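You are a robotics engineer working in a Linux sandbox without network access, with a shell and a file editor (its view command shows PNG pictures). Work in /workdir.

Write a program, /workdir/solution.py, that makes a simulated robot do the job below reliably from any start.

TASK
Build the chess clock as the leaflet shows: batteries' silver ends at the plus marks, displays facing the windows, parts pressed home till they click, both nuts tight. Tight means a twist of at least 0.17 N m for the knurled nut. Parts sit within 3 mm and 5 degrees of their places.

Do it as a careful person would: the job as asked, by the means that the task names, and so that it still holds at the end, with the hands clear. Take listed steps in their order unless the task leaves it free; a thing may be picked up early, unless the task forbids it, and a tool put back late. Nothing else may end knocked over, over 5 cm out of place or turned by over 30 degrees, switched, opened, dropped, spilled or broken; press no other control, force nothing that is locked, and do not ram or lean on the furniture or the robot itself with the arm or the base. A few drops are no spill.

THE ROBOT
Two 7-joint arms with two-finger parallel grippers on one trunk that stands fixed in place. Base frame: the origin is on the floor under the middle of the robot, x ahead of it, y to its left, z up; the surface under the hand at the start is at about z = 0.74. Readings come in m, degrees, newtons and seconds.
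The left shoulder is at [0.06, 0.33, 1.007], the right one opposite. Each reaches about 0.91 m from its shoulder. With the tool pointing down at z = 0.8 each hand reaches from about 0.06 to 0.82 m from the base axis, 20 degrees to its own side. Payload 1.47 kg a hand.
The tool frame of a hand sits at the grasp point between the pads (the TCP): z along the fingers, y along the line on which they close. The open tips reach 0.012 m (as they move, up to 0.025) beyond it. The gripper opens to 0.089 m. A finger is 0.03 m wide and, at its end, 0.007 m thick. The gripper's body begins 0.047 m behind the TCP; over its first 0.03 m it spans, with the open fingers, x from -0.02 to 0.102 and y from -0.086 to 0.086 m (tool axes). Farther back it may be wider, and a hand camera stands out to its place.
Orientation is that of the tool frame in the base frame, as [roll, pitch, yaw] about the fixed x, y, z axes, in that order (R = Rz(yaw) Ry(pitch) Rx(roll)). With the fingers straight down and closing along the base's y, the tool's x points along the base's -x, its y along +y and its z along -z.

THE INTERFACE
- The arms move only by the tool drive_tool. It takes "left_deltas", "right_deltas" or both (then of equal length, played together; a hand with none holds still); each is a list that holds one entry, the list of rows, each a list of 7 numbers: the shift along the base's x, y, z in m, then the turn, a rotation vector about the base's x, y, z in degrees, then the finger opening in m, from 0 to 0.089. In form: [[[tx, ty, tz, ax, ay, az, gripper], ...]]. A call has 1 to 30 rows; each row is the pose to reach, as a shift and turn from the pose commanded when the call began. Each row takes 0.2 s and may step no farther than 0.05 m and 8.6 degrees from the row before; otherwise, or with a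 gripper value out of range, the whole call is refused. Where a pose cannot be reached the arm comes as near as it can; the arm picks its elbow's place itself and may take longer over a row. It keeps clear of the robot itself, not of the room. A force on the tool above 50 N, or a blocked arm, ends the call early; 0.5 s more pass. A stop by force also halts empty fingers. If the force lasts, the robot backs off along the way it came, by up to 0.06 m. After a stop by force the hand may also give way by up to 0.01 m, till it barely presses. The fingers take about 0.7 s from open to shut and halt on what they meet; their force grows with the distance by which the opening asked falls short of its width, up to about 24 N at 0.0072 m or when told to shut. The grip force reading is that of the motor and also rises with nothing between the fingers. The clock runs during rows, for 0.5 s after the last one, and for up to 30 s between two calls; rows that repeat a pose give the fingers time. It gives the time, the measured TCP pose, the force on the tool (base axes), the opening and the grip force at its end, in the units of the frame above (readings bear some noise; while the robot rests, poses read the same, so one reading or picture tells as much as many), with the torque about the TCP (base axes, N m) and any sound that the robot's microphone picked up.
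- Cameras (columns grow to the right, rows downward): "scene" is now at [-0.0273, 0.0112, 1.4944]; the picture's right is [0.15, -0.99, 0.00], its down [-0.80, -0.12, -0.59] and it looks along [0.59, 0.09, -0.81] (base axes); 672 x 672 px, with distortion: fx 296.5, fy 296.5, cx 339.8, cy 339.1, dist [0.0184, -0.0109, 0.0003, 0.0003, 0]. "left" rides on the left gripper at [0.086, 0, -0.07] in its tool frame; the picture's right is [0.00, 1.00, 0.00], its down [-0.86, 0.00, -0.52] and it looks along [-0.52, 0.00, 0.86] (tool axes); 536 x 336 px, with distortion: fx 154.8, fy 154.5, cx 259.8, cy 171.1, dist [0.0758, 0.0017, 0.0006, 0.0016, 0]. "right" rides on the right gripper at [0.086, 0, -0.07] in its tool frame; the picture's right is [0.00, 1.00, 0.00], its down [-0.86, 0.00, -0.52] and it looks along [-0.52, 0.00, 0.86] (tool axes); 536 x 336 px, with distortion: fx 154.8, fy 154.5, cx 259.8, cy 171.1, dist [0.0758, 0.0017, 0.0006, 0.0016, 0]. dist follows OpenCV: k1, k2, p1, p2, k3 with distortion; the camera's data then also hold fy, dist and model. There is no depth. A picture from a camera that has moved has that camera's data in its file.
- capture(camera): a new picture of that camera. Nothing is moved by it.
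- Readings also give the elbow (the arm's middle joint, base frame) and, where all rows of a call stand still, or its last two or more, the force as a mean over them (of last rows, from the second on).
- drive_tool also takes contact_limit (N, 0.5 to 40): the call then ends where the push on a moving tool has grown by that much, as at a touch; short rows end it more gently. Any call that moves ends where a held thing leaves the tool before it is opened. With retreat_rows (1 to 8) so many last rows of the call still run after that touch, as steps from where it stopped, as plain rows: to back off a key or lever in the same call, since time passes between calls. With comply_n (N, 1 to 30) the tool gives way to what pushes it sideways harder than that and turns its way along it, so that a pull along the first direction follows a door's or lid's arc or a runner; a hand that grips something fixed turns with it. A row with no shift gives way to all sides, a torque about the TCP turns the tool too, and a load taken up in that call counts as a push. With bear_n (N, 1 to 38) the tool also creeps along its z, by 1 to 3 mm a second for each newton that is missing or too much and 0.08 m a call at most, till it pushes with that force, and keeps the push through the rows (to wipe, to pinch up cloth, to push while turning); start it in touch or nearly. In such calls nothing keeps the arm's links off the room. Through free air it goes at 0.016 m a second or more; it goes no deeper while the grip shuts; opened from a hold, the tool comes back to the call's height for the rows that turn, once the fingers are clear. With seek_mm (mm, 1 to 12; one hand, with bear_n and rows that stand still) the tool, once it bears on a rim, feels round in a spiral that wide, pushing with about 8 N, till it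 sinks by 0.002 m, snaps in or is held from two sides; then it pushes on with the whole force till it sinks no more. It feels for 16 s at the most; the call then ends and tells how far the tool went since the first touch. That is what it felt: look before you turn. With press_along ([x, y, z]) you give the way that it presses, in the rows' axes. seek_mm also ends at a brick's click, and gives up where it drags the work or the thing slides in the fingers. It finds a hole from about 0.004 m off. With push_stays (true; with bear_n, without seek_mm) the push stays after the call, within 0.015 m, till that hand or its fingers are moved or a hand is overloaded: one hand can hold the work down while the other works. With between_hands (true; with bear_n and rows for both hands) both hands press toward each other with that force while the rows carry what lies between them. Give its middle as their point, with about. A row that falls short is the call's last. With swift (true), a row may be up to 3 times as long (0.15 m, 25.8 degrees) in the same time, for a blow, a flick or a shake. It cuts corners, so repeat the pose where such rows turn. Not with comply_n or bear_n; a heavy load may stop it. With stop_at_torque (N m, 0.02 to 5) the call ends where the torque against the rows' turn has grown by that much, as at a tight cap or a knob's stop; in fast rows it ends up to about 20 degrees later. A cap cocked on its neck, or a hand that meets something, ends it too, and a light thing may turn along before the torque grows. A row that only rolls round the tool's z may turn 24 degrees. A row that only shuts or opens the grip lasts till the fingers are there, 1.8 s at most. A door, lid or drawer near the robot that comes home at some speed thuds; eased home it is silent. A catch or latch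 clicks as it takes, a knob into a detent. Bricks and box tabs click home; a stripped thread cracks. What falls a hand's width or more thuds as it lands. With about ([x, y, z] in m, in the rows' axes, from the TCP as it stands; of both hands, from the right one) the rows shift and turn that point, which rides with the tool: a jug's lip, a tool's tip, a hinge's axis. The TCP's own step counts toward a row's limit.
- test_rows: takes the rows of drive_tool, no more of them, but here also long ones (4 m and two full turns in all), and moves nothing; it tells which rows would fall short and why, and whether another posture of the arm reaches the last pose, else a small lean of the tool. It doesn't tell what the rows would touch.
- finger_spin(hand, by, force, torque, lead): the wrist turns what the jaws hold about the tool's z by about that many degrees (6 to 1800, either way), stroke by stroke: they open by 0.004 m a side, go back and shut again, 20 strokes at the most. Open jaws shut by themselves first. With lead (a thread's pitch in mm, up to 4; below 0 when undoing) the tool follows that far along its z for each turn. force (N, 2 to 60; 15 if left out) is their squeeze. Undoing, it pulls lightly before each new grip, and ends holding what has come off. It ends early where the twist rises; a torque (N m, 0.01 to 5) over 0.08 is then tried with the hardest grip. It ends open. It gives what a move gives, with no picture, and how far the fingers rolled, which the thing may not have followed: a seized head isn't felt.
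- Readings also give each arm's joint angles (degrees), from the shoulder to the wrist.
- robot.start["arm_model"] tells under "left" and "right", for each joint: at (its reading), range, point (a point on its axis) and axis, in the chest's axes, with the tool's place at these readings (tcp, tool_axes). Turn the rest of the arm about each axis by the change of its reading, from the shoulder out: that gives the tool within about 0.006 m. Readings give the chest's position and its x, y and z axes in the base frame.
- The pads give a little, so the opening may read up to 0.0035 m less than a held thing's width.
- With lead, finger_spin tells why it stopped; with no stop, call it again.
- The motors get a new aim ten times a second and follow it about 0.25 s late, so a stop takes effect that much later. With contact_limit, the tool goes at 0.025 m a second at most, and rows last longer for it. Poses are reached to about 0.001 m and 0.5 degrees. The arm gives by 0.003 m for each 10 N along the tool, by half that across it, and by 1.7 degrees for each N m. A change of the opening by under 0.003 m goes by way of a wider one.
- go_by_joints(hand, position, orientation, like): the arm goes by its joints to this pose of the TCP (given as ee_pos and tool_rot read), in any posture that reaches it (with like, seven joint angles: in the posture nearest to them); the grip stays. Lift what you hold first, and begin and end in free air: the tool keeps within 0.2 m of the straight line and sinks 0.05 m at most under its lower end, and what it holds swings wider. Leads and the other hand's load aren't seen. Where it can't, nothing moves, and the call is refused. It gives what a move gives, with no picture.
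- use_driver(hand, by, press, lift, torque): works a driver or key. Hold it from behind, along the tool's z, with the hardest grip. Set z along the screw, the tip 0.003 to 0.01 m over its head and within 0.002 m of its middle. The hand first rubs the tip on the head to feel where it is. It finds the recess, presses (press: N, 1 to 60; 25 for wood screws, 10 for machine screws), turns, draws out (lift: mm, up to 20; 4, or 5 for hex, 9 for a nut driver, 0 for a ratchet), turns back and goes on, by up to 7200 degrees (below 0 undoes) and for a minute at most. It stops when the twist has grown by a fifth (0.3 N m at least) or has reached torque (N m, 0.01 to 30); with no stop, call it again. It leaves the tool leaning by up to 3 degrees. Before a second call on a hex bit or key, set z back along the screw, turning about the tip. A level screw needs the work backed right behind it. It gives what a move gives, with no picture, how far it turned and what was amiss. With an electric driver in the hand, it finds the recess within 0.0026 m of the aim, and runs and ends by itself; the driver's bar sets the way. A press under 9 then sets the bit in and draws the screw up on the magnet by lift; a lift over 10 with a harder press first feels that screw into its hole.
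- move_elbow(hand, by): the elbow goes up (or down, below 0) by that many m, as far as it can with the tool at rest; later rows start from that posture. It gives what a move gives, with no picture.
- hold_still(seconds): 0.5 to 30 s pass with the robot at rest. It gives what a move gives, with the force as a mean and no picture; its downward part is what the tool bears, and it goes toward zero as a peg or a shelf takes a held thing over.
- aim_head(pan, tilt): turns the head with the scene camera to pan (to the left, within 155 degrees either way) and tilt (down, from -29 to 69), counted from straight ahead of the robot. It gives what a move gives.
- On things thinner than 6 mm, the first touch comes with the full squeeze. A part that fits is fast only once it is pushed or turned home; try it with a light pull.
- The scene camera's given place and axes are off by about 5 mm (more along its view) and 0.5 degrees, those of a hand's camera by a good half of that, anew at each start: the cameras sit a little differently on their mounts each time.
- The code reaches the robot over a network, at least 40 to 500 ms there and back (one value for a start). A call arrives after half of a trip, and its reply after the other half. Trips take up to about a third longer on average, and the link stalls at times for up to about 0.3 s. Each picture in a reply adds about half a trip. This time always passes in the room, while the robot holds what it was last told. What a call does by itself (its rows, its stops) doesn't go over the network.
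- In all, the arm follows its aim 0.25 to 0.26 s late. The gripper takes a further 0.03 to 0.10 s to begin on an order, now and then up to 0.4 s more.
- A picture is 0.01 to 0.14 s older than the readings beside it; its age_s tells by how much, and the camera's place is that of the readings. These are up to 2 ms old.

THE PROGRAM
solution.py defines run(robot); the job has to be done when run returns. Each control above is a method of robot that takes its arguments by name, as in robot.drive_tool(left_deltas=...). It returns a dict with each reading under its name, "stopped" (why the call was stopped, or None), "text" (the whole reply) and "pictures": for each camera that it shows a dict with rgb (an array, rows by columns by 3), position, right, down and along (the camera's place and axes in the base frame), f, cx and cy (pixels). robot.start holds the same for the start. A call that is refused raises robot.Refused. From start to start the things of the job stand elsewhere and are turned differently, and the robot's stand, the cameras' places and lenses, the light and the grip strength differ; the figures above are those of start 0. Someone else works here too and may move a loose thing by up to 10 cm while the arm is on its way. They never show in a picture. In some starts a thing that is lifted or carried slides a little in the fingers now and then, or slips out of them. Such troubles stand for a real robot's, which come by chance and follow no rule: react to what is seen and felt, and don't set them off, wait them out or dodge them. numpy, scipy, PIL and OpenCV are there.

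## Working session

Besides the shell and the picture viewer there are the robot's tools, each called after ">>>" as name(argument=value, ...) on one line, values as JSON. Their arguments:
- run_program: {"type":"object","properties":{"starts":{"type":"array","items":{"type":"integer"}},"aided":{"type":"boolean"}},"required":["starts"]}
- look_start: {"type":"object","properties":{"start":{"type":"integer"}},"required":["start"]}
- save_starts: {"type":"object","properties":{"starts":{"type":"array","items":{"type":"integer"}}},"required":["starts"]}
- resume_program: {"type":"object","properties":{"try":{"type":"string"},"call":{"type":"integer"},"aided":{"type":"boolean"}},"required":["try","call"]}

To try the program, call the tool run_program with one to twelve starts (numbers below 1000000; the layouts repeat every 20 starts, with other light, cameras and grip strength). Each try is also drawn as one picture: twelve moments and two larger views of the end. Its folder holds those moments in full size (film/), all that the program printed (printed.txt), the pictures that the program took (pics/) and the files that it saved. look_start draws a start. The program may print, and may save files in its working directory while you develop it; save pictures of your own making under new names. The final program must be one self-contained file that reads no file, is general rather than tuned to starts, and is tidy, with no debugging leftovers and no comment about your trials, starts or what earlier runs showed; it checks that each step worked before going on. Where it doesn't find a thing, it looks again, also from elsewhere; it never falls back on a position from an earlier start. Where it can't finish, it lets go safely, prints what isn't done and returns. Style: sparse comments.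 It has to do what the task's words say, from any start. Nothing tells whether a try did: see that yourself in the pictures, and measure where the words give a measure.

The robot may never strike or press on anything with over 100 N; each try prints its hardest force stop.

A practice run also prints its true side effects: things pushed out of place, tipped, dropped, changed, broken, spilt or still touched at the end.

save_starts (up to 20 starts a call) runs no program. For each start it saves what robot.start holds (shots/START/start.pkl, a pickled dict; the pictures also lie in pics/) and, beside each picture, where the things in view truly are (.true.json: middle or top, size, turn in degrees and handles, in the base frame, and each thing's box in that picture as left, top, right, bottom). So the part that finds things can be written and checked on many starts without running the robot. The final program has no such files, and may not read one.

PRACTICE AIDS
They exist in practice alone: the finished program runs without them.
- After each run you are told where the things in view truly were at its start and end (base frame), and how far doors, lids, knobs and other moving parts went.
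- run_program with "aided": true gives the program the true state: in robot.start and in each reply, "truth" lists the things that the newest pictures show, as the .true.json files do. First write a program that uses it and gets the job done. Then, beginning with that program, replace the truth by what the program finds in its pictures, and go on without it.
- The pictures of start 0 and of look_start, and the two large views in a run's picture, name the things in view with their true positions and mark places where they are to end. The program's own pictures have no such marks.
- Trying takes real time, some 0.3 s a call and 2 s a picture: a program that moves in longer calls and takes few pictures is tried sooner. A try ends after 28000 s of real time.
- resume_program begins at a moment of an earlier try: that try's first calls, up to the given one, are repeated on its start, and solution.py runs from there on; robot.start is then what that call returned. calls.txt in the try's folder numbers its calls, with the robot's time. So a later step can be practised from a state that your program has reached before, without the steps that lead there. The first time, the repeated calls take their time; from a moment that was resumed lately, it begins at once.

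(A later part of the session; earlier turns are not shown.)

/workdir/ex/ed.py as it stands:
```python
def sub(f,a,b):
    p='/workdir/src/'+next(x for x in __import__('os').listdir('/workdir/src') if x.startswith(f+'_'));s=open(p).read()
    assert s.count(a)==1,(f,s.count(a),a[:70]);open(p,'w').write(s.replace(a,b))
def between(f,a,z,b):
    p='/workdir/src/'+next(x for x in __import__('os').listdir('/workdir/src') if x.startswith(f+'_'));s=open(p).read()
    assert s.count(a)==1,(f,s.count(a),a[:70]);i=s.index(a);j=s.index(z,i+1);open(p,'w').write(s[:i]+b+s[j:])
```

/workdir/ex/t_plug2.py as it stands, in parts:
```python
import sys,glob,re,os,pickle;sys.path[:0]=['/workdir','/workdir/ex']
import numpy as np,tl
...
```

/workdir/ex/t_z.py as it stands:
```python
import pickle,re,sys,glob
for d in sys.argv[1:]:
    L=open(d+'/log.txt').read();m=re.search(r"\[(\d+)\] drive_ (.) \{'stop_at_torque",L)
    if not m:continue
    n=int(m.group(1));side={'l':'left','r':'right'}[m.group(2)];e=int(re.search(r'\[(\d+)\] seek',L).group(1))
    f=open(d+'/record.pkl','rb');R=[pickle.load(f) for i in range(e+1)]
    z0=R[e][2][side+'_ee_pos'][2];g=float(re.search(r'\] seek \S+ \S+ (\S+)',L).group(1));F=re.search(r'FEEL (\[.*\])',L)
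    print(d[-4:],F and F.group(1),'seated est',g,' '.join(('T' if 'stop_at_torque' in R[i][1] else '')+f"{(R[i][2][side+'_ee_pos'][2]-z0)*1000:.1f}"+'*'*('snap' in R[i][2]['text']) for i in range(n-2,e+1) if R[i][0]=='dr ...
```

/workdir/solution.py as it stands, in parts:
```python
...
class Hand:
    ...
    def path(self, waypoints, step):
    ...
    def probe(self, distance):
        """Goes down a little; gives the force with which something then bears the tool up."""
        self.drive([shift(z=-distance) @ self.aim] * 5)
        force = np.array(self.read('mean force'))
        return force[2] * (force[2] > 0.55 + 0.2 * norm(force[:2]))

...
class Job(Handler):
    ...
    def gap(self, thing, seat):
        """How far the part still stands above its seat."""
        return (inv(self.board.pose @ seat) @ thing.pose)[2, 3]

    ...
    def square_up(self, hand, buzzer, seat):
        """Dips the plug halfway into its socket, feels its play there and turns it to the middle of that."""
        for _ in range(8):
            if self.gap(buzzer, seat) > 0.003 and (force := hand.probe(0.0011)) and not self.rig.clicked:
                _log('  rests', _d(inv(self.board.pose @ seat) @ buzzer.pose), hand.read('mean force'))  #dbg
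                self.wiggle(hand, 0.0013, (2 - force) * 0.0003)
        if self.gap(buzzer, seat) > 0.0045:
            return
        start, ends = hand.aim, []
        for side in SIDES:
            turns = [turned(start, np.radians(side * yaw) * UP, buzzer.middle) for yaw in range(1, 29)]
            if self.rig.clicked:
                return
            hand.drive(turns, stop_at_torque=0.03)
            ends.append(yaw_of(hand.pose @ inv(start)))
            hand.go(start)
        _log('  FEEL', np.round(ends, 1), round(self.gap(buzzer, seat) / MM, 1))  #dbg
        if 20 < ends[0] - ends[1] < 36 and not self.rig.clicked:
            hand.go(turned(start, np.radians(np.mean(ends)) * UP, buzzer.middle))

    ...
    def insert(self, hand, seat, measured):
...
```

```bash
cd /workdir && python3 - <<'E'
import sys
sys.path.insert(0,'/workdir/ex')
from ed import *
sub('h',"""        for _ in range(8):
            if self.gap(buzzer, seat) > 0.003 and (force := hand.probe(0.0011)) and not self.rig.clicked:
""","""        for _ in range(14):
            if self.gap(buzzer, seat) > 0.004 and (force := hand.probe(0.0006)) and not self.rig.clicked:
""")
E
cat ex/mk.py; history | tail -3; tail -30 solution.py
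```

```text
"""python3 ex/mk.py 'PLANS dict' seed 'where list': dev build + drop hook"""
import sys,os;sys.path[:0]=['/workdir'];import tl
os.system('./build.sh')
ys={s:list(tl.start(s)['left_ee_pos'])+list(tl.start(s)['right_ee_pos']) for s in range(20)}
open('solution.py','a').write(f'\n_YS={ys}\n_PLANS={sys.argv[1]}\n_SEED={sys.argv[2]}\n_WHERE={sys.argv[3]}\n'+open('ex/x_drop.py').read())
_YS={0: [0.4284, 0.4124, 1.0463, 0.5166, 0.0043, 0.9859], 1: [0.3864, 0.0633, 1.0668, 0.3815, -0.2622, 1.0946], 2: [0.4358, 0.1559, 1.0677, 0.55, -0.2942, 1.0157], 3: [0.432, 0.1663, 1.013, 0.427, -0.178, 1.0344], 4: [0.4577, 0.4605, 1.0168, 0.462, -0.0255, 1.0781], 5: [0.4568, 0.0751, 1.0285, 0.4727, -0.3168, 1.0441], 6: [0.4096, 0.2156, 1.0944, 0.3743, -0.1147, 1.0867], 7: [0.4432, 0.1329, 1.0472, 0.4094, -0.2157, 1.0813], 8: [0.4513, 0.1032, 0.9985, 0.4502, -0.2917, 0.988], 9: [0.4241, 0.2819, 1.0395, 0.4425, -0.1363, 0.9864], 10: [0.5318, 0.2918, 1.0152, 0.3874, -0.0581, 1.0553], 11: [0.3806, 0.0924, 1.0627, 0.4064, -0.2217, 1.0931], 12: [0.401, 0.2312, 1.0513, 0.429, -0.1737, 1.0163], 13: [0.3682, 0.2802, 1.0849, 0.4379, -0.1494, 1.0194], 14: [0.4604, 0.1984, 0.9909, 0.4119, -0.2109, 1.0291], 15: [0.4889, 0.0821, 1.0104, 0.3757, -0.2707, 1.0944], 16: [0.4128, 0.2089, 1.0943, 0.4488, -0.1128, 1.0317], 17: [0.4531, 0.0942, 1.0537, 0.4528, -0.2398, 1.0127], 18: [0.4521, 0.0989, 0.992, 0.4668, -0.4182, 1.0871], 19: [0.3622, 0.1488, 1.0837, 0.3977, -0.2365, 1.0693]}
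_PLANS={s:([0],[]) for s in range(20)}
_SEED=1
_WHERE=[0.5]

_START = min(_YS, key=lambda s: 0)
def _choose(self):
    key = self.rig.robot.start['left_ee_pos'] + self.rig.robot.start['right_ee_pos']
    start = min(_YS, key=lambda s: norm(np.subtract(_YS[s], key)))
    if start not in _PLANS: return _build(self)
    rng = np.random.default_rng(start + _SEED); keep, drops = _PLANS[start]; todo = [k in drops for k in keep]
    STEPS[:] = [STEPS[k] for k in keep]; state = {}
    fit_part, align = self.fit_part, self.align
    def fit2(thing, seat):
        state['drop'] = todo.pop(0)
        try: fit_part(thing, seat)
        except Defeat as e:
            _log('DEFEAT', thing.name, e); self.withdraw()
            if thing.pose is None: self.table.things.remove(thing)
            else: thing.put(self.board, inv(self.board.pose) @ thing.pose)
    def align2(hand, seat, measured):
        if state.pop('drop', 0):
            thing = self.load(hand); goal = self.board.pose @ seat @ inv(thing.place); t = rng.choice(_WHERE)
            p = (1 - t) * hand.posture(hand.aim) + t * hand.posture(goal); p[2] = goal[2, 3] - seat[2, 3] + .1
            self.bring(hand, hand.posed(p)); _log('DROP', thing.name, t)
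            hand.drive([shift(x=.002) @ hand.aim, shift(x=.004) @ hand.aim, hand.aim], hand.read('width') + .004); hand.drive([hand.aim] * 3, 0.0)
        align(hand, seat, measured)
    self.fit_part, self.align = fit2, align2
    _build(self)
_build, Job.build = Job.build, _choose
```

```bash
cd /workdir && ls keep/027 && python3 ex/mk.py '{s:([0],[]) for s in range(20)}' 1 '[0.5]' && OMP_NUM_THREADS=1 python3 ex/t_z.py keep/027/* 2>&1 | cut -c1-200 | head -40
```

```text
027_start0
027_start1
027_start11
027_start12
027_start14
027_start19
027_start2
027_start5
027_start6
027_start7
027_start8
027_start9
1996 solution.py
art0 [ 13.1 -14.5] seated est 0.29 3.8 2.7 T2.6 2.2 T2.1 2.9 3.0 0.0*
art1 [ 15.2 -13. ] seated est 0.81 2.8 1.9 T2.3 1.8 T1.8 1.6 1.5 0.0*
rt11 None seated est 0.54 2.6 1.3 T-0.1* 0.0
rt12 [17.4 -9.2] seated est 0.34 3.6 2.6 T2.9 2.7 T2.2 2.3 2.5 0.0*
rt14 [ 13.1 -14.5] seated est 0.66 3.0 1.9 T1.9 2.2 T1.5 1.6 1.6 0.0*
rt19 [ 14.  -12.9] seated est 0.82 3.8 1.6 T2.4 3.6 T3.4 1.8 2.1 0.0*
art2 [ 14.1 -11.8] seated est 0.55 2.8 1.8 T1.4 1.5 T0.2* 0.0
art5 [ 14.4 -12.5] seated est 0.39 3.6 2.0 T2.5 2.5 T1.8 1.8 2.4 0.0*
art6 [ 13.2 -14.2] seated est 0.26 2.8 1.8 T2.2 1.9 T1.5 1.3 1.3 0.0*
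art7 [ 14.7 -12.5] seated est 0.37 4.1 2.2 T2.9 2.2 T1.8 2.4 2.7 0.0*
art8 [ 13.8 -13.5] seated est 0.68 2.7 1.7 T1.6 1.4 T1.4 1.5 1.4 0.0*
```

>>> run_program(starts=[0,1,2,3,5,6,7,8,11,12,14,19], aided=true)

```text
start 0: the program ran to its end; ended at 279 s after 111 calls; force stops 0; side effects: none; picture: runs/028_start0/film.png
truly, at the start (base frame, m): window panel middle [0.575, 0.405, 0.769], turned -106.0 degrees; long panel middle [0.623, 0.391, 0.769], turned -106.0 degrees; short panel middle [0.541, 0.469, 0.769], turned -106.0 degrees; short panel middle [0.512, 0.369, 0.769], turned -106.0 degrees; top panel middle [0.553, -0.177, 0.749], turned -131.0 degrees; timer module middle [0.602, -0.32, 0.747], turned -145.0 degrees; buzzer middle [0.41, 0.296, 0.748], turned -109.0 degrees; battery middle [0.399, 0.242, 0.747], turned -91.0 degrees; display module middle [0.332, 0.336, 0.762], turned -96.0 degrees; battery middle [0.414, 0.557, 0.747], turned 112.0 degrees; display module middle [0.323, 0.251, 0.762], turned -96.0 degrees; knurled nut middle [0.38, -0.126, 0.746], turned -55.0 degrees; knurled nut middle [0.391, -0.344, 0.746], turned 54.0 degrees; large button middle [0.401, 0.083, 0.748], turned 116.0 degrees; large button middle [0.652, 0.122, 0.748], turned -139.0 degrees; small button middle [0.398, 0.014, 0.748], turned 22.0 degrees
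truly, at the end (base frame, m): window panel middle [0.575, 0.405, 0.769], turned -106.0 degrees; long panel middle [0.623, 0.391, 0.769], turned -106.0 degrees; short panel middle [0.541, 0.469, 0.769], turned -106.0 degrees; short panel middle [0.512, 0.369, 0.769], turned -106.0 degrees; top panel middle [0.553, -0.177, 0.749], turned -131.0 degrees; timer module middle [0.602, -0.32, 0.747], turned -145.0 degrees; buzzer middle [0.485, 0.124, 0.761], turned 90.0 degrees; battery middle [0.399, 0.242, 0.747], turned -91.0 degrees; display module middle [0.332, 0.336, 0.762], turned -96.0 degrees; battery middle [0.414, 0.557, 0.747], turned 112.0 degrees; display module middle [0.323, 0.251, 0.762], turned -96.0 degrees; knurled nut middle [0.38, -0.126, 0.746], turned -55.0 degrees; knurled nut middle [0.391, -0.344, 0.746], turned 54.0 degrees; large button middle [0.401, 0.083, 0.748], turned 116.0 degrees; large button middle [0.652, 0.122, 0.748], turned -139.0 degrees; small button middle [0.398, 0.014, 0.748], turned 22.0 degrees
[108] DONE buzzer board 485.03 99.89 740.23 0.00 0.00 0.02 true-est [-0.   0.1  0.5]
The clock is built.

start 1: the program ran to its end; ended at 285 s after 111 calls; force stops 0; side effects: none; picture: runs/028_start1/film.png
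truly, at the start (base frame, m): window panel middle [0.514, 0.148, 0.769], turned -95.0 degrees; long panel middle [0.563, 0.144, 0.769], turned -95.0 degrees; short panel middle [0.469, 0.205, 0.769], turned -95.0 degrees; short panel middle [0.459, 0.101, 0.769], turned -95.0 degrees; top panel middle [0.55, -0.535, 0.749], turned 76.0 degrees; timer module middle [0.4, -0.155, 0.747], turned -158.0 degrees; buzzer middle [0.362, -0.545, 0.748], turned -42.0 degrees; battery middle [0.318, 0.002, 0.747], turned 11.0 degrees; display module middle [0.363, 0.159, 0.762], turned -97.0 degrees; battery middle [0.398, 0.241, 0.747], turned -35.0 degrees; display module middle [0.352, 0.074, 0.762], turned -97.0 degrees; knurled nut middle [0.447, -0.316, 0.746], turned 159.0 degrees; knurled nut middle [0.403, -0.425, 0.746], turned -64.0 degrees; large button middle [0.41, -0.257, 0.748], turned -70.0 degrees; large button middle [0.328, -0.197, 0.748], turned 125.0 degrees; small button middle [0.593, -0.223, 0.748], turned 136.0 degrees
truly, at the end (base frame, m): window panel middle [0.514, 0.148, 0.769], turned -95.0 degrees; long panel middle [0.563, 0.144, 0.769], turned -95.0 degrees; short panel middle [0.469, 0.205, 0.769], turned -95.0 degrees; short panel middle [0.459, 0.101, 0.769], turned -95.0 degrees; top panel middle [0.55, -0.535, 0.749], turned 76.0 degrees; timer module middle [0.4, -0.155, 0.747], turned -158.0 degrees; buzzer middle [0.485, -0.076, 0.761], turned 90.0 degrees; battery middle [0.318, 0.002, 0.747], turned 11.0 degrees; display module middle [0.363, 0.159, 0.762], turned -97.0 degrees; battery middle [0.398, 0.241, 0.747], turned -35.0 degrees; display module middle [0.352, 0.074, 0.762], turned -97.0 degrees; knurled nut middle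 [0.447, -0.316, 0.746], turned 159.0 degrees; knurled nut middle [0.403, -0.425, 0.746], turned -64.0 degrees; large button middle [0.41, -0.257, 0.748], turned -70.0 degrees; large button middle [0.328, -0.197, 0.748], turned 125.0 degrees; small button middle [0.593, -0.223, 0.748], turned 136.0 degrees
The clock is built.
   [109] go_by_ r {'hand': 'right', 'position': [0.4846, -0.0762, 0.9786], 'orientation': [-179.9, -0.1, 101.8], 'like': [30.758654442125277, 10, 0, 100, 0, 75, -71.04143282438162]} F[-0.1, 0.0, -0.2] w0.0187

start 2: the program ran to its end; ended at 267 s after 112 calls; force stops 0; side effects: none; picture: runs/028_start2/film.png
truly, at the start (base frame, m): window panel middle [0.721, 0.281, 0.769], turned -76.0 degrees; long panel middle [0.77, 0.293, 0.769], turned -76.0 degrees; short panel middle [0.66, 0.32, 0.769], turned -76.0 degrees; short panel middle [0.685, 0.219, 0.769], turned -76.0 degrees; top panel middle [0.802, -0.186, 0.749], turned -4.0 degrees; timer module middle [0.707, -0.086, 0.747], turned 14.0 degrees; buzzer middle [0.73, 0.047, 0.748], turned 133.0 degrees; battery middle [0.498, 0.302, 0.747], turned 160.0 degrees; display module middle [0.469, 0.197, 0.762], turned -83.0 degrees; battery middle [0.513, 0.024, 0.747], turned 118.0 degrees; display module middle [0.479, 0.111, 0.762], turned -83.0 degrees; knurled nut middle [0.457, -0.287, 0.746], turned -121.0 degrees; knurled nut middle [0.476, -0.358, 0.746], turned -117.0 degrees; large button middle [0.519, -0.109, 0.748], turned 136.0 degrees; large button middle [0.43, -0.111, 0.748], turned -63.0 degrees; small button middle [0.533, -0.43, 0.748], turned 29.0 degrees
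truly, at the end (base frame, m): window panel middle [0.721, 0.281, 0.769], turned -76.0 degrees; long panel middle [0.77, 0.293, 0.769], turned -76.0 degrees; short panel middle [0.66, 0.32, 0.769], turned -76.0 degrees; short panel middle [0.685, 0.219, 0.769], turned -76.0 degrees; top panel middle [0.802, -0.186, 0.749], turned -4.0 degrees; timer module middle [0.707, -0.086, 0.747], turned 14.0 degrees; buzzer middle [0.635, 0.074, 0.761], turned 90.0 degrees; battery middle [0.498, 0.302, 0.747], turned 160.0 degrees; display module middle [0.469, 0.197, 0.762], turned -83.0 degrees; battery middle [0.513, 0.024, 0.747], turned 118.0 degrees; display module middle [0.479, 0.111, 0.762], turned -83.0 degrees; knurled nut middle [0.457, -0.287, 0.746], turned -121.0 degrees; knurled nut middle [0.476, -0.358, 0.746], turned -117.0 degrees; large button middle [0.519, -0.109, 0.748], turned 136.0 degrees; large button middle [0.43, -0.111, 0.748], turned -63.0 degrees; small button middle [0.533, -0.43, 0.748], turned 29.0 degrees
The clock is built.
   [110] go_by_ l {'hand': 'left', 'position': [0.6368, 0.0688, 0.9802], 'orientation': [-180.0, -7.5, -72.5], 'like': [24.344234417397498, 10, 0, 100, 0, 75, -48.1557655826025]} F[0.1, 0.1, -0.1] w0.0186

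start 3: the program ran to its end; ended at 931 s after 331 calls; force stops 0; side effects: none; picture: runs/028_start3/film.png
truly, at the start (base frame, m): window panel middle [0.576, 0.32, 0.769], turned -72.0 degrees; long panel middle [0.623, 0.336, 0.769], turned -72.0 degrees; short panel middle [0.512, 0.353, 0.769], turned -72.0 degrees; short panel middle [0.545, 0.255, 0.769], turned -72.0 degrees; top panel middle [0.566, -0.152, 0.749], turned -173.0 degrees; timer module middle [0.449, -0.002, 0.747], turned 129.0 degrees; buzzer middle [0.372, -0.416, 0.748], turned -46.0 degrees; battery middle [0.355, 0.474, 0.747], turned -32.0 degrees; display module middle [0.356, 0.276, 0.762], turned -95.0 degrees; battery middle [0.439, 0.159, 0.747], turned 164.0 degrees; display module middle [0.349, 0.191, 0.762], turned -95.0 degrees; knurled nut middle [0.39, -0.276, 0.746], turned -179.0 degrees; knurled nut middle [0.38, -0.113, 0.746], turned 152.0 degrees; large button middle [0.395, 0.007, 0.748], turned -20.0 degrees; large button middle [0.449, -0.344, 0.748], turned 81.0 degrees; small button middle [0.378, -0.321, 0.748], turned -140.0 degrees
truly, at the end (base frame, m): window panel middle [0.576, 0.32, 0.769], turned -72.0 degrees; long panel middle [0.623, 0.336, 0.769], turned -72.0 degrees; short panel middle [0.512, 0.353, 0.769], turned -72.0 degrees; short panel middle [0.545, 0.255, 0.769], turned -72.0 degrees; top panel middle [0.566, -0.152, 0.749], turned -173.0 degrees; timer module middle [0.449, -0.002, 0.747], turned 129.0 degrees; buzzer middle [0.535, 0.074, 0.761], turned -90.0 degrees; battery middle [0.355, 0.474, 0.747], turned -32.0 degrees; display module middle [0.356, 0.276, 0.762], turned -95.0 degrees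; battery middle [0.439, 0.159, 0.747], turned 164.0 degrees; display module middle [0.349, 0.191, 0.762], turned -95.0 degrees; knurled nut middle [0.39, -0.276, 0.746], turned -179.0 degrees; knurled nut middle [0.38, -0.113, 0.746], turned 152.0 degrees; large button middle [0.395, 0.007, 0.748], turned -20.0 degrees; large button middle [0.449, -0.344, 0.748], turned 81.0 degrees; small button middle [0.378, -0.321, 0.748], turned -140.0 degrees
The clock is built.
   [328] go_by_ l {'hand': 'left', 'position': [0.5356, 0.073, 0.9778], 'orientation': [179.9, 0.1, -89.0], 'like': [28.415720807631462, 10, 0, 100, 0, 75, -60.58427919236853]} F[-1.0, 0.5, 0.5] w0.0188

start 5: the program ran to its end; ended at 334 s after 137 calls; force stops 0; side effects: none; picture: runs/028_start5/film.png
truly, at the start (base frame, m): window panel middle [0.659, 0.201, 0.769], turned -81.0 degrees; long panel middle [0.709, 0.208, 0.769], turned -81.0 degrees; short panel middle [0.602, 0.245, 0.769], turned -81.0 degrees; short panel middle [0.618, 0.142, 0.769], turned -81.0 degrees; top panel middle [0.687, -0.358, 0.749], turned 11.0 degrees; timer module middle [0.483, -0.109, 0.747], turned 10.0 degrees; buzzer middle [0.54, -0.158, 0.748], turned -34.0 degrees; battery middle [0.548, 0.216, 0.747], turned 85.0 degrees; display module middle [0.462, 0.127, 0.762], turned -102.0 degrees; battery middle [0.713, 0.032, 0.747], turned 46.0 degrees; display module middle [0.444, 0.043, 0.762], turned -102.0 degrees; knurled nut middle [0.533, -0.412, 0.746], turned 3.0 degrees; knurled nut middle [0.593, -0.493, 0.746], turned 5.0 degrees; large button middle [0.638, -0.253, 0.748], turned -179.0 degrees; large button middle [0.446, -0.434, 0.748], turned 155.0 degrees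; small button middle [0.483, -0.288, 0.748], turned 11.0 degrees
truly, at the end (base frame, m): window panel middle [0.659, 0.201, 0.769], turned -81.0 degrees; long panel middle [0.709, 0.208, 0.769], turned -81.0 degrees; short panel middle [0.602, 0.245, 0.769], turned -81.0 degrees; short panel middle [0.618, 0.142, 0.769], turned -81.0 degrees; top panel middle [0.687, -0.358, 0.749], turned 11.0 degrees; timer module middle [0.483, -0.109, 0.747], turned 10.0 degrees; buzzer middle [0.635, -0.076, 0.761], turned 0.0 degrees; battery middle [0.548, 0.216, 0.747], turned 85.0 degrees; display module middle [0.462, 0.127, 0.762], turned -102.0 degrees; battery middle [0.713, 0.032, 0.747], turned 46.0 degrees; display module middle [0.444, 0.043, 0.762], turned -102.0 degrees; knurled nut middle [0.533, -0.412, 0.746], turned 3.0 degrees; knurled nut middle [0.593, -0.493, 0.746], turned 5.0 degrees; large button middle [0.638, -0.253, 0.748], turned -179.0 degrees; large button middle [0.446, -0.434, 0.748], turned 155.0 degrees; small button middle [0.483, -0.288, 0.748], turned 11.0 degrees
[135] DONE buzzer board 634.77 -99.97 739.92 0.00 0.00 -0.18 true-est [ 0.2 -0.   0.8]
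The clock is built.

start 6: the program ran to its end; ended at 1664 s after 522 calls; force stops 0; side effects: none; picture: runs/028_start6/film.png
truly, at the start (base frame, m): window panel middle [0.734, 0.325, 0.769], turned -93.0 degrees; long panel middle [0.784, 0.323, 0.769], turned -93.0 degrees; short panel middle [0.686, 0.379, 0.769], turned -93.0 degrees; short panel middle [0.681, 0.276, 0.769], turned -93.0 degrees; top panel middle [0.739, -0.226, 0.749], turned 117.0 degrees; timer module middle [0.532, -0.267, 0.747], turned 165.0 degrees; buzzer middle [0.462, -0.387, 0.748], turned 125.0 degrees; battery middle [0.573, 0.548, 0.747], turned -59.0 degrees; display module middle [0.562, 0.3, 0.762], turned -91.0 degrees; battery middle [0.599, 0.429, 0.747], turned 7.0 degrees; display module middle [0.561, 0.214, 0.762], turned -91.0 degrees; knurled nut middle [0.551, -0.133, 0.746], turned 168.0 degrees; knurled nut middle [0.473, -0.201, 0.746], turned -31.0 degrees; large button middle [0.545, -0.05, 0.748], turned 122.0 degrees; large button middle [0.607, -0.197, 0.748], turned 98.0 degrees; small button middle [0.452, -0.006, 0.748], turned 65.0 degrees
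truly, at the end (base frame, m): window panel middle [0.734, 0.325, 0.769], turned -93.0 degrees; long panel middle [0.784, 0.323, 0.769], turned -93.0 degrees; short panel middle [0.686, 0.379, 0.769], turned -93.0 degrees; short panel middle [0.681, 0.276, 0.769], turned -93.0 degrees; top panel middle [0.739, -0.226, 0.749], turned 117.0 degrees; timer module middle [0.453, -0.233, 0.747], turned 161.0 degrees; buzzer middle [0.584, 0.109, 0.748], turned -120.0 degrees; battery middle [0.573, 0.548, 0.747], turned -59.0 degrees; display module middle [0.562, 0.3, 0.762], turned -91.0 degrees; battery middle [0.599, 0.429, 0.747], turned 7.0 degrees; display module middle [0.561, 0.214, 0.762], turned -91.0 degrees; knurled nut middle [0.551, -0.133, 0.746], turned 168.0 degrees; knurled nut middle [0.473, -0.201, 0.746], turned -31.0 degrees; large button middle [0.545, -0.05, 0.748], turned 122.0 degrees; large button middle [0.607, -0.197, 0.748], turned 98.0 degrees; small button middle [0.452, -0.01, 0.748], turned 65.0 degrees
[519] DEFEAT buzzer it is nowhere to be seen
The clock is built.

start 7: the program ran to its end; ended at 232 s after 99 calls; force stops 0; side effects: none; picture: runs/028_start7/film.png
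truly, at the start (base frame, m): window panel middle [0.567, 0.214, 0.769], turned -92.0 degrees; long panel middle [0.617, 0.212, 0.769], turned -92.0 degrees; short panel middle [0.519, 0.267, 0.769], turned -92.0 degrees; short panel middle [0.515, 0.163, 0.769], turned -92.0 degrees; top panel middle [0.66, -0.273, 0.749], turned 64.0 degrees; timer module middle [0.472, -0.309, 0.747], turned 38.0 degrees; buzzer middle [0.709, -0.048, 0.748], turned 133.0 degrees; battery middle [0.677, 0.139, 0.747], turned 173.0 degrees; display module middle [0.432, 0.132, 0.762], turned -95.0 degrees; battery middle [0.741, 0.048, 0.747], turned -22.0 degrees; display module middle [0.425, 0.046, 0.762], turned -95.0 degrees; knurled nut middle [0.502, -0.413, 0.746], turned 119.0 degrees; knurled nut middle [0.413, -0.418, 0.746], turned 98.0 degrees; large button middle [0.663, 0.072, 0.748], turned 100.0 degrees; large button middle [0.724, -0.126, 0.748], turned -51.0 degrees; small button middle [0.47, -0.122, 0.748], turned 18.0 degrees
truly, at the end (base frame, m): window panel middle [0.567, 0.214, 0.769], turned -92.0 degrees; long panel middle [0.617, 0.212, 0.769], turned -92.0 degrees; short panel middle [0.519, 0.267, 0.769], turned -92.0 degrees; short panel middle [0.515, 0.163, 0.769], turned -92.0 degrees; top panel middle [0.66, -0.273, 0.749], turned 64.0 degrees; timer module middle [0.472, -0.309, 0.747], turned 38.0 degrees; buzzer middle [0.585, -0.026, 0.761], turned 0.0 degrees; battery middle [0.677, 0.139, 0.747], turned 173.0 degrees; display module middle [0.432, 0.132, 0.762], turned -95.0 degrees; battery middle [0.741, 0.048, 0.747], turned -22.0 degrees; display module middle [0.425, 0.046, 0.762], turned -95.0 degrees; knurled nut middle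 [0.502, -0.413, 0.746], turned 119.0 degrees; knurled nut middle [0.413, -0.418, 0.746], turned 98.0 degrees; large button middle [0.663, 0.072, 0.748], turned 100.0 degrees; large button middle [0.724, -0.126, 0.748], turned -51.0 degrees; small button middle [0.47, -0.122, 0.748], turned 18.0 degrees
[97] DONE buzzer board 585.59 -49.51 740.00 0.00 0.00 -0.12 true-est [-0.6 -0.5  0.8]
The clock is built.

start 8: the program ran to its end; ended at 277 s after 105 calls; force stops 0; side effects: none; picture: runs/028_start8/film.png
truly, at the start (base frame, m): window panel middle [0.585, 0.204, 0.769], turned -74.0 degrees; long panel middle [0.633, 0.218, 0.769], turned -74.0 degrees; short panel middle [0.523, 0.241, 0.769], turned -74.0 degrees; short panel middle [0.551, 0.141, 0.769], turned -74.0 degrees; top panel middle [0.582, -0.334, 0.749], turned -92.0 degrees; timer module middle [0.69, -0.303, 0.747], turned -48.0 degrees; buzzer middle [0.387, -0.407, 0.748], turned 78.0 degrees; battery middle [0.45, 0.385, 0.747], turned 109.0 degrees; display module middle [0.342, 0.139, 0.762], turned -81.0 degrees; battery middle [0.453, 0.077, 0.747], turned -123.0 degrees; display module middle [0.356, 0.054, 0.762], turned -81.0 degrees; knurled nut middle [0.477, -0.334, 0.746], turned -44.0 degrees; knurled nut middle [0.469, -0.425, 0.746], turned -121.0 degrees; large button middle [0.401, -0.308, 0.748], turned 91.0 degrees; large button middle [0.593, -0.521, 0.748], turned -8.0 degrees; small button middle [0.685, -0.168, 0.748], turned 123.0 degrees
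truly, at the end (base frame, m): window panel middle [0.585, 0.204, 0.769], turned -74.0 degrees; long panel middle [0.633, 0.218, 0.769], turned -74.0 degrees; short panel middle [0.523, 0.241, 0.769], turned -74.0 degrees; short panel middle [0.551, 0.141, 0.769], turned -74.0 degrees; top panel middle [0.582, -0.334, 0.749], turned -92.0 degrees; timer module middle [0.69, -0.303, 0.747], turned -48.0 degrees; buzzer middle [0.535, -0.026, 0.761], turned -180.0 degrees; battery middle [0.45, 0.385, 0.747], turned 109.0 degrees; display module middle [0.342, 0.139, 0.762], turned -81.0 degrees; battery middle [0.453, 0.077, 0.747], turned -123.0 degrees; display module middle [0.356, 0.054, 0.762], turned -81.0 degrees; knurled nut middle [0.477, -0.334, 0.746], turned -44.0 degrees; knurled nut middle [0.469, -0.425, 0.746], turned -121.0 degrees; large button middle [0.401, -0.308, 0.748], turned 91.0 degrees; large button middle [0.593, -0.521, 0.748], turned -8.0 degrees; small button middle [0.685, -0.168, 0.748], turned 123.0 degrees
The clock is built.
   [103] go_by_ r {'hand': 'right', 'position': [0.5356, -0.026, 0.98], 'orientation': [-179.8, 0.1, 79.7], 'like': [32.64011242699545, 10, 0, 100, 0, 75, -47.059887573004545]} F[0.2, -0.5, -0.2] w0.0188

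start 11: the program ran to its end; ended at 335 s after 134 calls; force stops 0; side effects: none; picture: runs/028_start11/film.png
truly, at the start (base frame, m): window panel middle [0.51, 0.269, 0.769], turned -99.0 degrees; long panel middle [0.56, 0.261, 0.769], turned -99.0 degrees; short panel middle [0.469, 0.328, 0.769], turned -99.0 degrees; short panel middle [0.453, 0.226, 0.769], turned -99.0 degrees; top panel middle [0.69, -0.319, 0.749], turned 93.0 degrees; timer module middle [0.285, -0.021, 0.747], turned 82.0 degrees; buzzer middle [0.562, -0.112, 0.748], turned 18.0 degrees; battery middle [0.529, 0.115, 0.747], turned -165.0 degrees; display module middle [0.321, 0.144, 0.762], turned -85.0 degrees; battery middle [0.445, 0.086, 0.747], turned -161.0 degrees; display module middle [0.329, 0.059, 0.762], turned -85.0 degrees; knurled nut middle [0.359, -0.235, 0.746], turned -129.0 degrees; knurled nut middle [0.336, -0.532, 0.746], turned 94.0 degrees; large button middle [0.396, -0.085, 0.748], turned -145.0 degrees; large button middle [0.568, -0.178, 0.748], turned 168.0 degrees; small button middle [0.469, -0.227, 0.748], turned 84.0 degrees
truly, at the end (base frame, m): window panel middle [0.51, 0.269, 0.769], turned -99.0 degrees; long panel middle [0.56, 0.261, 0.769], turned -99.0 degrees; short panel middle [0.469, 0.328, 0.769], turned -99.0 degrees; short panel middle [0.453, 0.226, 0.769], turned -99.0 degrees; top panel middle [0.69, -0.319, 0.749], turned 93.0 degrees; timer module middle [0.285, -0.021, 0.747], turned 82.0 degrees; buzzer middle [0.485, -0.026, 0.761], turned 0.0 degrees; battery middle [0.529, 0.115, 0.747], turned -165.0 degrees; display module middle [0.321, 0.144, 0.762], turned -85.0 degrees; battery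 middle [0.445, 0.086, 0.747], turned -161.0 degrees; display module middle [0.329, 0.059, 0.762], turned -85.0 degrees; knurled nut middle [0.359, -0.235, 0.746], turned -129.0 degrees; knurled nut middle [0.336, -0.532, 0.746], turned 94.0 degrees; large button middle [0.396, -0.085, 0.748], turned -145.0 degrees; large button middle [0.568, -0.178, 0.748], turned 168.0 degrees; small button middle [0.469, -0.227, 0.748], turned 84.0 degrees
[132] DONE buzzer board 485.41 -50.40 740.12 0.00 0.00 -0.26 true-est [-0.5  0.4  0.6]
The clock is built.

start 12: the program ran to its end; ended at 365 s after 133 calls; force stops 0; side effects: none; picture: runs/028_start12/film.png
truly, at the start (base frame, m): window panel middle [0.751, 0.28, 0.769], turned -85.0 degrees; long panel middle [0.8, 0.284, 0.769], turned -85.0 degrees; short panel middle [0.696, 0.328, 0.769], turned -85.0 degrees; short panel middle [0.705, 0.224, 0.769], turned -85.0 degrees; top panel middle [0.696, -0.398, 0.749], turned -88.0 degrees; timer module middle [0.754, -0.048, 0.747], turned -83.0 degrees; buzzer middle [0.508, -0.3, 0.748], turned 31.0 degrees; battery middle [0.469, 0.262, 0.747], turned -177.0 degrees; display module middle [0.529, 0.194, 0.762], turned -82.0 degrees; battery middle [0.591, 0.355, 0.747], turned 145.0 degrees; display module middle [0.541, 0.109, 0.762], turned -82.0 degrees; knurled nut middle [0.49, -0.357, 0.746], turned 30.0 degrees; knurled nut middle [0.54, -0.357, 0.746], turned -82.0 degrees; large button middle [0.558, -0.522, 0.748], turned -106.0 degrees; large button middle [0.509, -0.004, 0.748], turned -39.0 degrees; small button middle [0.543, -0.101, 0.748], turned 42.0 degrees
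truly, at the end (base frame, m): window panel middle [0.751, 0.28, 0.769], turned -85.0 degrees; long panel middle [0.8, 0.284, 0.769], turned -85.0 degrees; short panel middle [0.696, 0.328, 0.769], turned -85.0 degrees; short panel middle [0.705, 0.224, 0.769], turned -85.0 degrees; top panel middle [0.696, -0.398, 0.749], turned -88.0 degrees; timer module middle [0.754, -0.048, 0.747], turned -83.0 degrees; buzzer middle [0.635, 0.024, 0.761], turned 89.0 degrees; battery middle [0.469, 0.262, 0.747], turned -177.0 degrees; display module middle [0.529, 0.194, 0.762], turned -82.0 degrees; battery middle [0.591, 0.355, 0.747], turned 145.0 degrees; display module middle [0.541, 0.109, 0.762], turned -82.0 degrees; knurled nut middle [0.49, -0.357, 0.746], turned 30.0 degrees; knurled nut middle [0.54, -0.357, 0.746], turned -82.0 degrees; large button middle [0.558, -0.522, 0.748], turned -106.0 degrees; large button middle [0.509, -0.004, 0.748], turned -39.0 degrees; small button middle [0.543, -0.101, 0.748], turned 42.0 degrees
[130] DONE buzzer board 634.01 0.07 739.96 0.00 0.00 0.05 true-est [ 1.  -0.1  0.8]
The clock is built.

start 14: the program ran to its end; ended at 307 s after 128 calls; force stops 0; side effects: none; picture: runs/028_start14/film.png
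truly, at the start (base frame, m): window panel middle [0.572, 0.259, 0.769], turned -98.0 degrees; long panel middle [0.622, 0.252, 0.769], turned -98.0 degrees; short panel middle [0.53, 0.317, 0.769], turned -98.0 degrees; short panel middle [0.516, 0.214, 0.769], turned -98.0 degrees; top panel middle [0.66, -0.193, 0.749], turned -90.0 degrees; timer module middle [0.335, 0.017, 0.747], turned -94.0 degrees; buzzer middle [0.46, -0.302, 0.748], turned 41.0 degrees; battery middle [0.412, -0.031, 0.747], turned -101.0 degrees; display module middle [0.391, 0.184, 0.762], turned -90.0 degrees; battery middle [0.447, 0.267, 0.747], turned -102.0 degrees; display module middle [0.391, 0.098, 0.762], turned -90.0 degrees; knurled nut middle [0.47, -0.235, 0.746], turned 111.0 degrees; knurled nut middle [0.548, -0.331, 0.746], turned -2.0 degrees; large button middle [0.46, -0.142, 0.748], turned -35.0 degrees; large button middle [0.403, -0.365, 0.748], turned 92.0 degrees; small button middle [0.578, -0.369, 0.748], turned 179.0 degrees
truly, at the end (base frame, m): window panel middle [0.572, 0.259, 0.769], turned -98.0 degrees; long panel middle [0.622, 0.252, 0.769], turned -98.0 degrees; short panel middle [0.53, 0.317, 0.769], turned -98.0 degrees; short panel middle [0.516, 0.214, 0.769], turned -98.0 degrees; top panel middle [0.66, -0.193, 0.749], turned -90.0 degrees; timer module middle [0.335, 0.017, 0.747], turned -94.0 degrees; buzzer middle [0.535, 0.024, 0.761], turned -180.0 degrees; battery middle [0.412, -0.031, 0.747], turned -101.0 degrees; display module middle [0.391, 0.184, 0.762], turned -90.0 degrees; battery middle [0.447, 0.267, 0.747], turned -102.0 degrees; display module middle [0.391, 0.098, 0.762], turned -90.0 degrees; knurled nut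 middle [0.47, -0.235, 0.746], turned 111.0 degrees; knurled nut middle [0.548, -0.331, 0.746], turned -2.0 degrees; large button middle [0.46, -0.142, 0.748], turned -35.0 degrees; large button middle [0.403, -0.365, 0.748], turned 92.0 degrees; small button middle [0.578, -0.369, 0.748], turned 179.0 degrees
The clock is built.
   [126] go_by_ r {'hand': 'right', 'position': [0.5354, 0.0257, 0.9802], 'orientation': [-179.9, 0.3, 89.5], 'like': [36.85520899887925, 10, 0, 100, 0, 75, -52.64426740061725]} F[-1.0, -0.1, 0.5] w0.0188

start 19: the program ran to its end; ended at 294 s after 103 calls; force stops 0; side effects: none; picture: runs/028_start19/film.png
truly, at the start (base frame, m): window panel middle [0.659, 0.256, 0.769], turned -98.0 degrees; long panel middle [0.709, 0.248, 0.769], turned -98.0 degrees; short panel middle [0.618, 0.314, 0.769], turned -98.0 degrees; short panel middle [0.602, 0.211, 0.769], turned -98.0 degrees; top panel middle [0.671, -0.455, 0.749], turned -160.0 degrees; timer module middle [0.767, -0.3, 0.747], turned -56.0 degrees; buzzer middle [0.501, -0.128, 0.748], turned -55.0 degrees; battery middle [0.571, 0.118, 0.747], turned -150.0 degrees; display module middle [0.493, 0.177, 0.762], turned -101.0 degrees; battery middle [0.772, 0.032, 0.747], turned 179.0 degrees; display module middle [0.476, 0.092, 0.762], turned -101.0 degrees; knurled nut middle [0.477, -0.305, 0.746], turned 39.0 degrees; knurled nut middle [0.523, -0.388, 0.746], turned 95.0 degrees; large button middle [0.594, -0.309, 0.748], turned -133.0 degrees; large button middle [0.684, -0.21, 0.748], turned 43.0 degrees; small button middle [0.515, -0.232, 0.748], turned -151.0 degrees
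truly, at the end (base frame, m): window panel middle [0.659, 0.256, 0.769], turned -98.0 degrees; long panel middle [0.709, 0.248, 0.769], turned -98.0 degrees; short panel middle [0.618, 0.314, 0.769], turned -98.0 degrees; short panel middle [0.602, 0.211, 0.769], turned -98.0 degrees; top panel middle [0.671, -0.455, 0.749], turned -160.0 degrees; timer module middle [0.767, -0.3, 0.747], turned -56.0 degrees; buzzer middle [0.635, -0.026, 0.761], turned 0.0 degrees; battery middle [0.571, 0.118, 0.747], turned -150.0 degrees; display module middle [0.493, 0.177, 0.762], turned -101.0 degrees; battery middle [0.772, 0.032, 0.747], turned 179.0 degrees; display module middle [0.476, 0.092, 0.762], turned -101.0 degrees; knurled nut middle [0.477, -0.305, 0.746], turned 39.0 degrees; knurled nut middle [0.523, -0.388, 0.746], turned 95.0 degrees; large button middle [0.594, -0.309, 0.748], turned -133.0 degrees; large button middle [0.684, -0.21, 0.748], turned 43.0 degrees; small button middle [0.515, -0.232, 0.748], turned -151.0 degrees
[101] DONE buzzer board 635.55 -50.40 739.49 0.00 0.00 -0.13 true-est [-0.6  0.4  1.3]
The clock is built.
```

```bash
cd /workdir && mkdir -p keep/028 && cp -r runs/028_* keep/028/ && OMP_NUM_THREADS=1 python3 ex/t_z.py keep/028/* 2>&1 | cut -c1-200; for s in 3 6; do echo == $s; grep "TROUBLE\|LOST\|FOUND\|PLAN\|NUDGE\|SETDOWN\|HANDOVER\|DEFEAT\|DONE" keep/028/028_start$s/log.txt | cut -c1-150; done
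```

```text
art0 [ 12.3 -14.3] seated est 0.54 4.4 1.9 T1.5 3.1 T2.9 3.2 3.1 0.0*
art1 [ 15.  -12.8] seated est 0.55 3.8 2.7 T3.0 2.7 T2.8 2.7 2.7 0.0*
rt11 [ 15.4 -11.9] seated est 0.64 3.7 2.8 T3.3 2.7 T3.1 3.6 3.5 0.0*
rt12 [ 14.4 -12.4] seated est 0.63 3.6 2.4 T2.9 2.4 T2.4 2.3 2.5 0.0*
rt14 [ 14.6 -12.6] seated est 0.72 3.6 2.5 T2.4 1.4 T1.7 1.7 1.8 0.0*
rt19 [ 28.2 -27.6] seated est 0.7 4.8 3.2 T5.2 3.4 T5.0 3.5 0.0*
art2 [ 13.9 -14.1] seated est 0.51 4.3 3.0 T3.1 3.3 T3.0 3.2 3.3 0.0*
art3 [ 13. -28.] seated est -0.01 4.6 3.6 T3.2 3.1 T5.0 3.1 0.0*
art5 [ 14.5 -12.8] seated est 0.4 3.9 2.7 T2.8 1.5 T1.4 1.4 1.7 0.0*
art7 [ 14.2 -13.1] seated est 0.97 3.7 2.8 T2.8 2.3 T2.8 2.6 2.6 0.0*
art8 [ 13.7 -13.9] seated est 0.63 3.8 3.0 T3.1 3.2 T3.2 3.2 3.2 0.0*
== 3
[59] PLAN buzzer 2.55 ('right', 0.031, array([  0.37,  -0.42,   0.77, 180.38,   0.  ,   0.  ]), '0.00 0.00 32.48 -0.00 -180.00 -0.00') 
[78] SETDOWN buzzer [ 0.4074 -0.1902  0.7401] 0.0 2.59304256914506
[84] PLAN buzzer 2.59 ('right', 0.031, array([  0.41,  -0.19,   0.77, 158.07,   0.  ,   0.  ]), '0.00 0.00 32.48 -0.00 -180.00 -0.00') 
[105] TROUBLE buzzer it has left the fingers
[105] LOST buzzer [ 0.4805 -0.0245  0.9371]
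[151] FOUND buzzer [ 0.4418 -0.1689  0.7476] 90 true-est [-0.8 -0.1  0.4]
[151] PLAN buzzer 22.29 ('right', np.float64(0.02), array([  0.45,  -0.18,   0.77, 123.67,  -8.63, -12.27]), '-13.04 -0.00 24.24 142.80 -0.00 -109.58'
[161] TROUBLE buzzer the fingers did not close on it
[173] FOUND buzzer [ 0.4409 -0.1567  0.7476] 90 true-est [0.1 0.7 0.4]
[173] PLAN buzzer 22.22 ('right', np.float64(0.02), array([  0.46,  -0.16,   0.77, 146.56,  -2.62, -14.77]), '-13.04 -0.00 24.24 142.80 -0.00 -109.58'
[184] TROUBLE buzzer the fingers did not close on it
[214] FOUND buzzer [ 0.366  -0.149   0.7476] 90 true-est [-0.  -0.   0.4]
[214] PLAN buzzer 26.97 ('left', np.float64(0.026987834972573545), array([  0.37,  -0.15,   0.77, 139.81,   0.  ,   0.  ]), '-8.25 0.00 18.48 0.00 90.
[240] SETDOWN buzzer [0.3915 0.0979 0.7401] 90.00473552701573 36.00000061303452
[256] FOUND buzzer [0.3915 0.0981 0.7476] 90 true-est [-0.5 -0.1 -0.6]
[256] PLAN buzzer 18.55 ('right', np.float64(0.020000000000000004), array([ 0.38,  0.11,  0.77, 96.22, -0.  ,  0.  ]), '10.31 0.00 22.27 0.00 90.00 0.
[281] HANDOVER buzzer -5.933762320092375 [  0.45  -0.02   1.02 231.2   -0.    -0.  ] [  0.45   0.02   1.   308.32 -89.99   0.14]
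[325] DONE buzzer board 535.25 49.60 740.07 0.00 0.00 -0.09 true-est [-0.3  0.4  0.7]
== 6
[52] PLAN buzzer 4.09 ('right', 0.031, array([  0.47,  -0.39,   0.77, 172.82,  -2.1 ,  -7.72]), '-8.74 0.00 32.93 0.00 172.00 0.00') 
[67] TROUBLE buzzer it has left the fingers
[67] LOST buzzer [ 0.5279 -0.0825  0.9945]
[79] FOUND buzzer [ 0.5258 -0.1214  0.7484] 0 true-est [ 0.2  0.4 -0.4]
[79] PLAN buzzer 3.12 ('left', 0.031, array([  0.53,  -0.12,   0.77, 193.05,   0.  ,   0.  ]), '0.00 0.00 32.48 -0.00 -180.00 -0.00') 
[106] TROUBLE buzzer it has left the fingers
[106] LOST buzzer [0.6362 0.0736 0.7838]
[121] FOUND buzzer [0.6222 0.0969 0.7577] 90 true-est [-0.2  0.1 -0.7]
[121] PLAN buzzer 37.17 ('left', np.float64(0.028300000000000002), array([  0.63,   0.11,   0.78, 246.57, -10.62,  10.59]), '-4.87 8.15 27.49 61.52 80
[138] SETDOWN buzzer [0.523  0.0815 0.7402] 90.0 36.00000000959343
[233] FOUND buzzer [ 0.6805 -0.259   0.7477] 90 true-est [ 0.5 -0.   0.3]
[233] PLAN buzzer 22.61 ('right', np.float64(0.02), array([ 0.68, -0.24,  0.77, 96.14, -0.  ,  0.  ]), '10.31 -0.00 24.27 0.00 90.00 0.00') 
[256] HANDOVER buzzer -5.9216659537156575 [  0.53  -0.02   1.02 236.46  -0.     0.  ] [  0.53   0.02   1.   303.05 -90.01  -0.02]
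[287] TROUBLE buzzer the board is not where it was
[307] TROUBLE buzzer it has left the fingers
[307] LOST buzzer [0.6086 0.138  0.9355]
[519] DEFEAT buzzer it is nowhere to be seen
```

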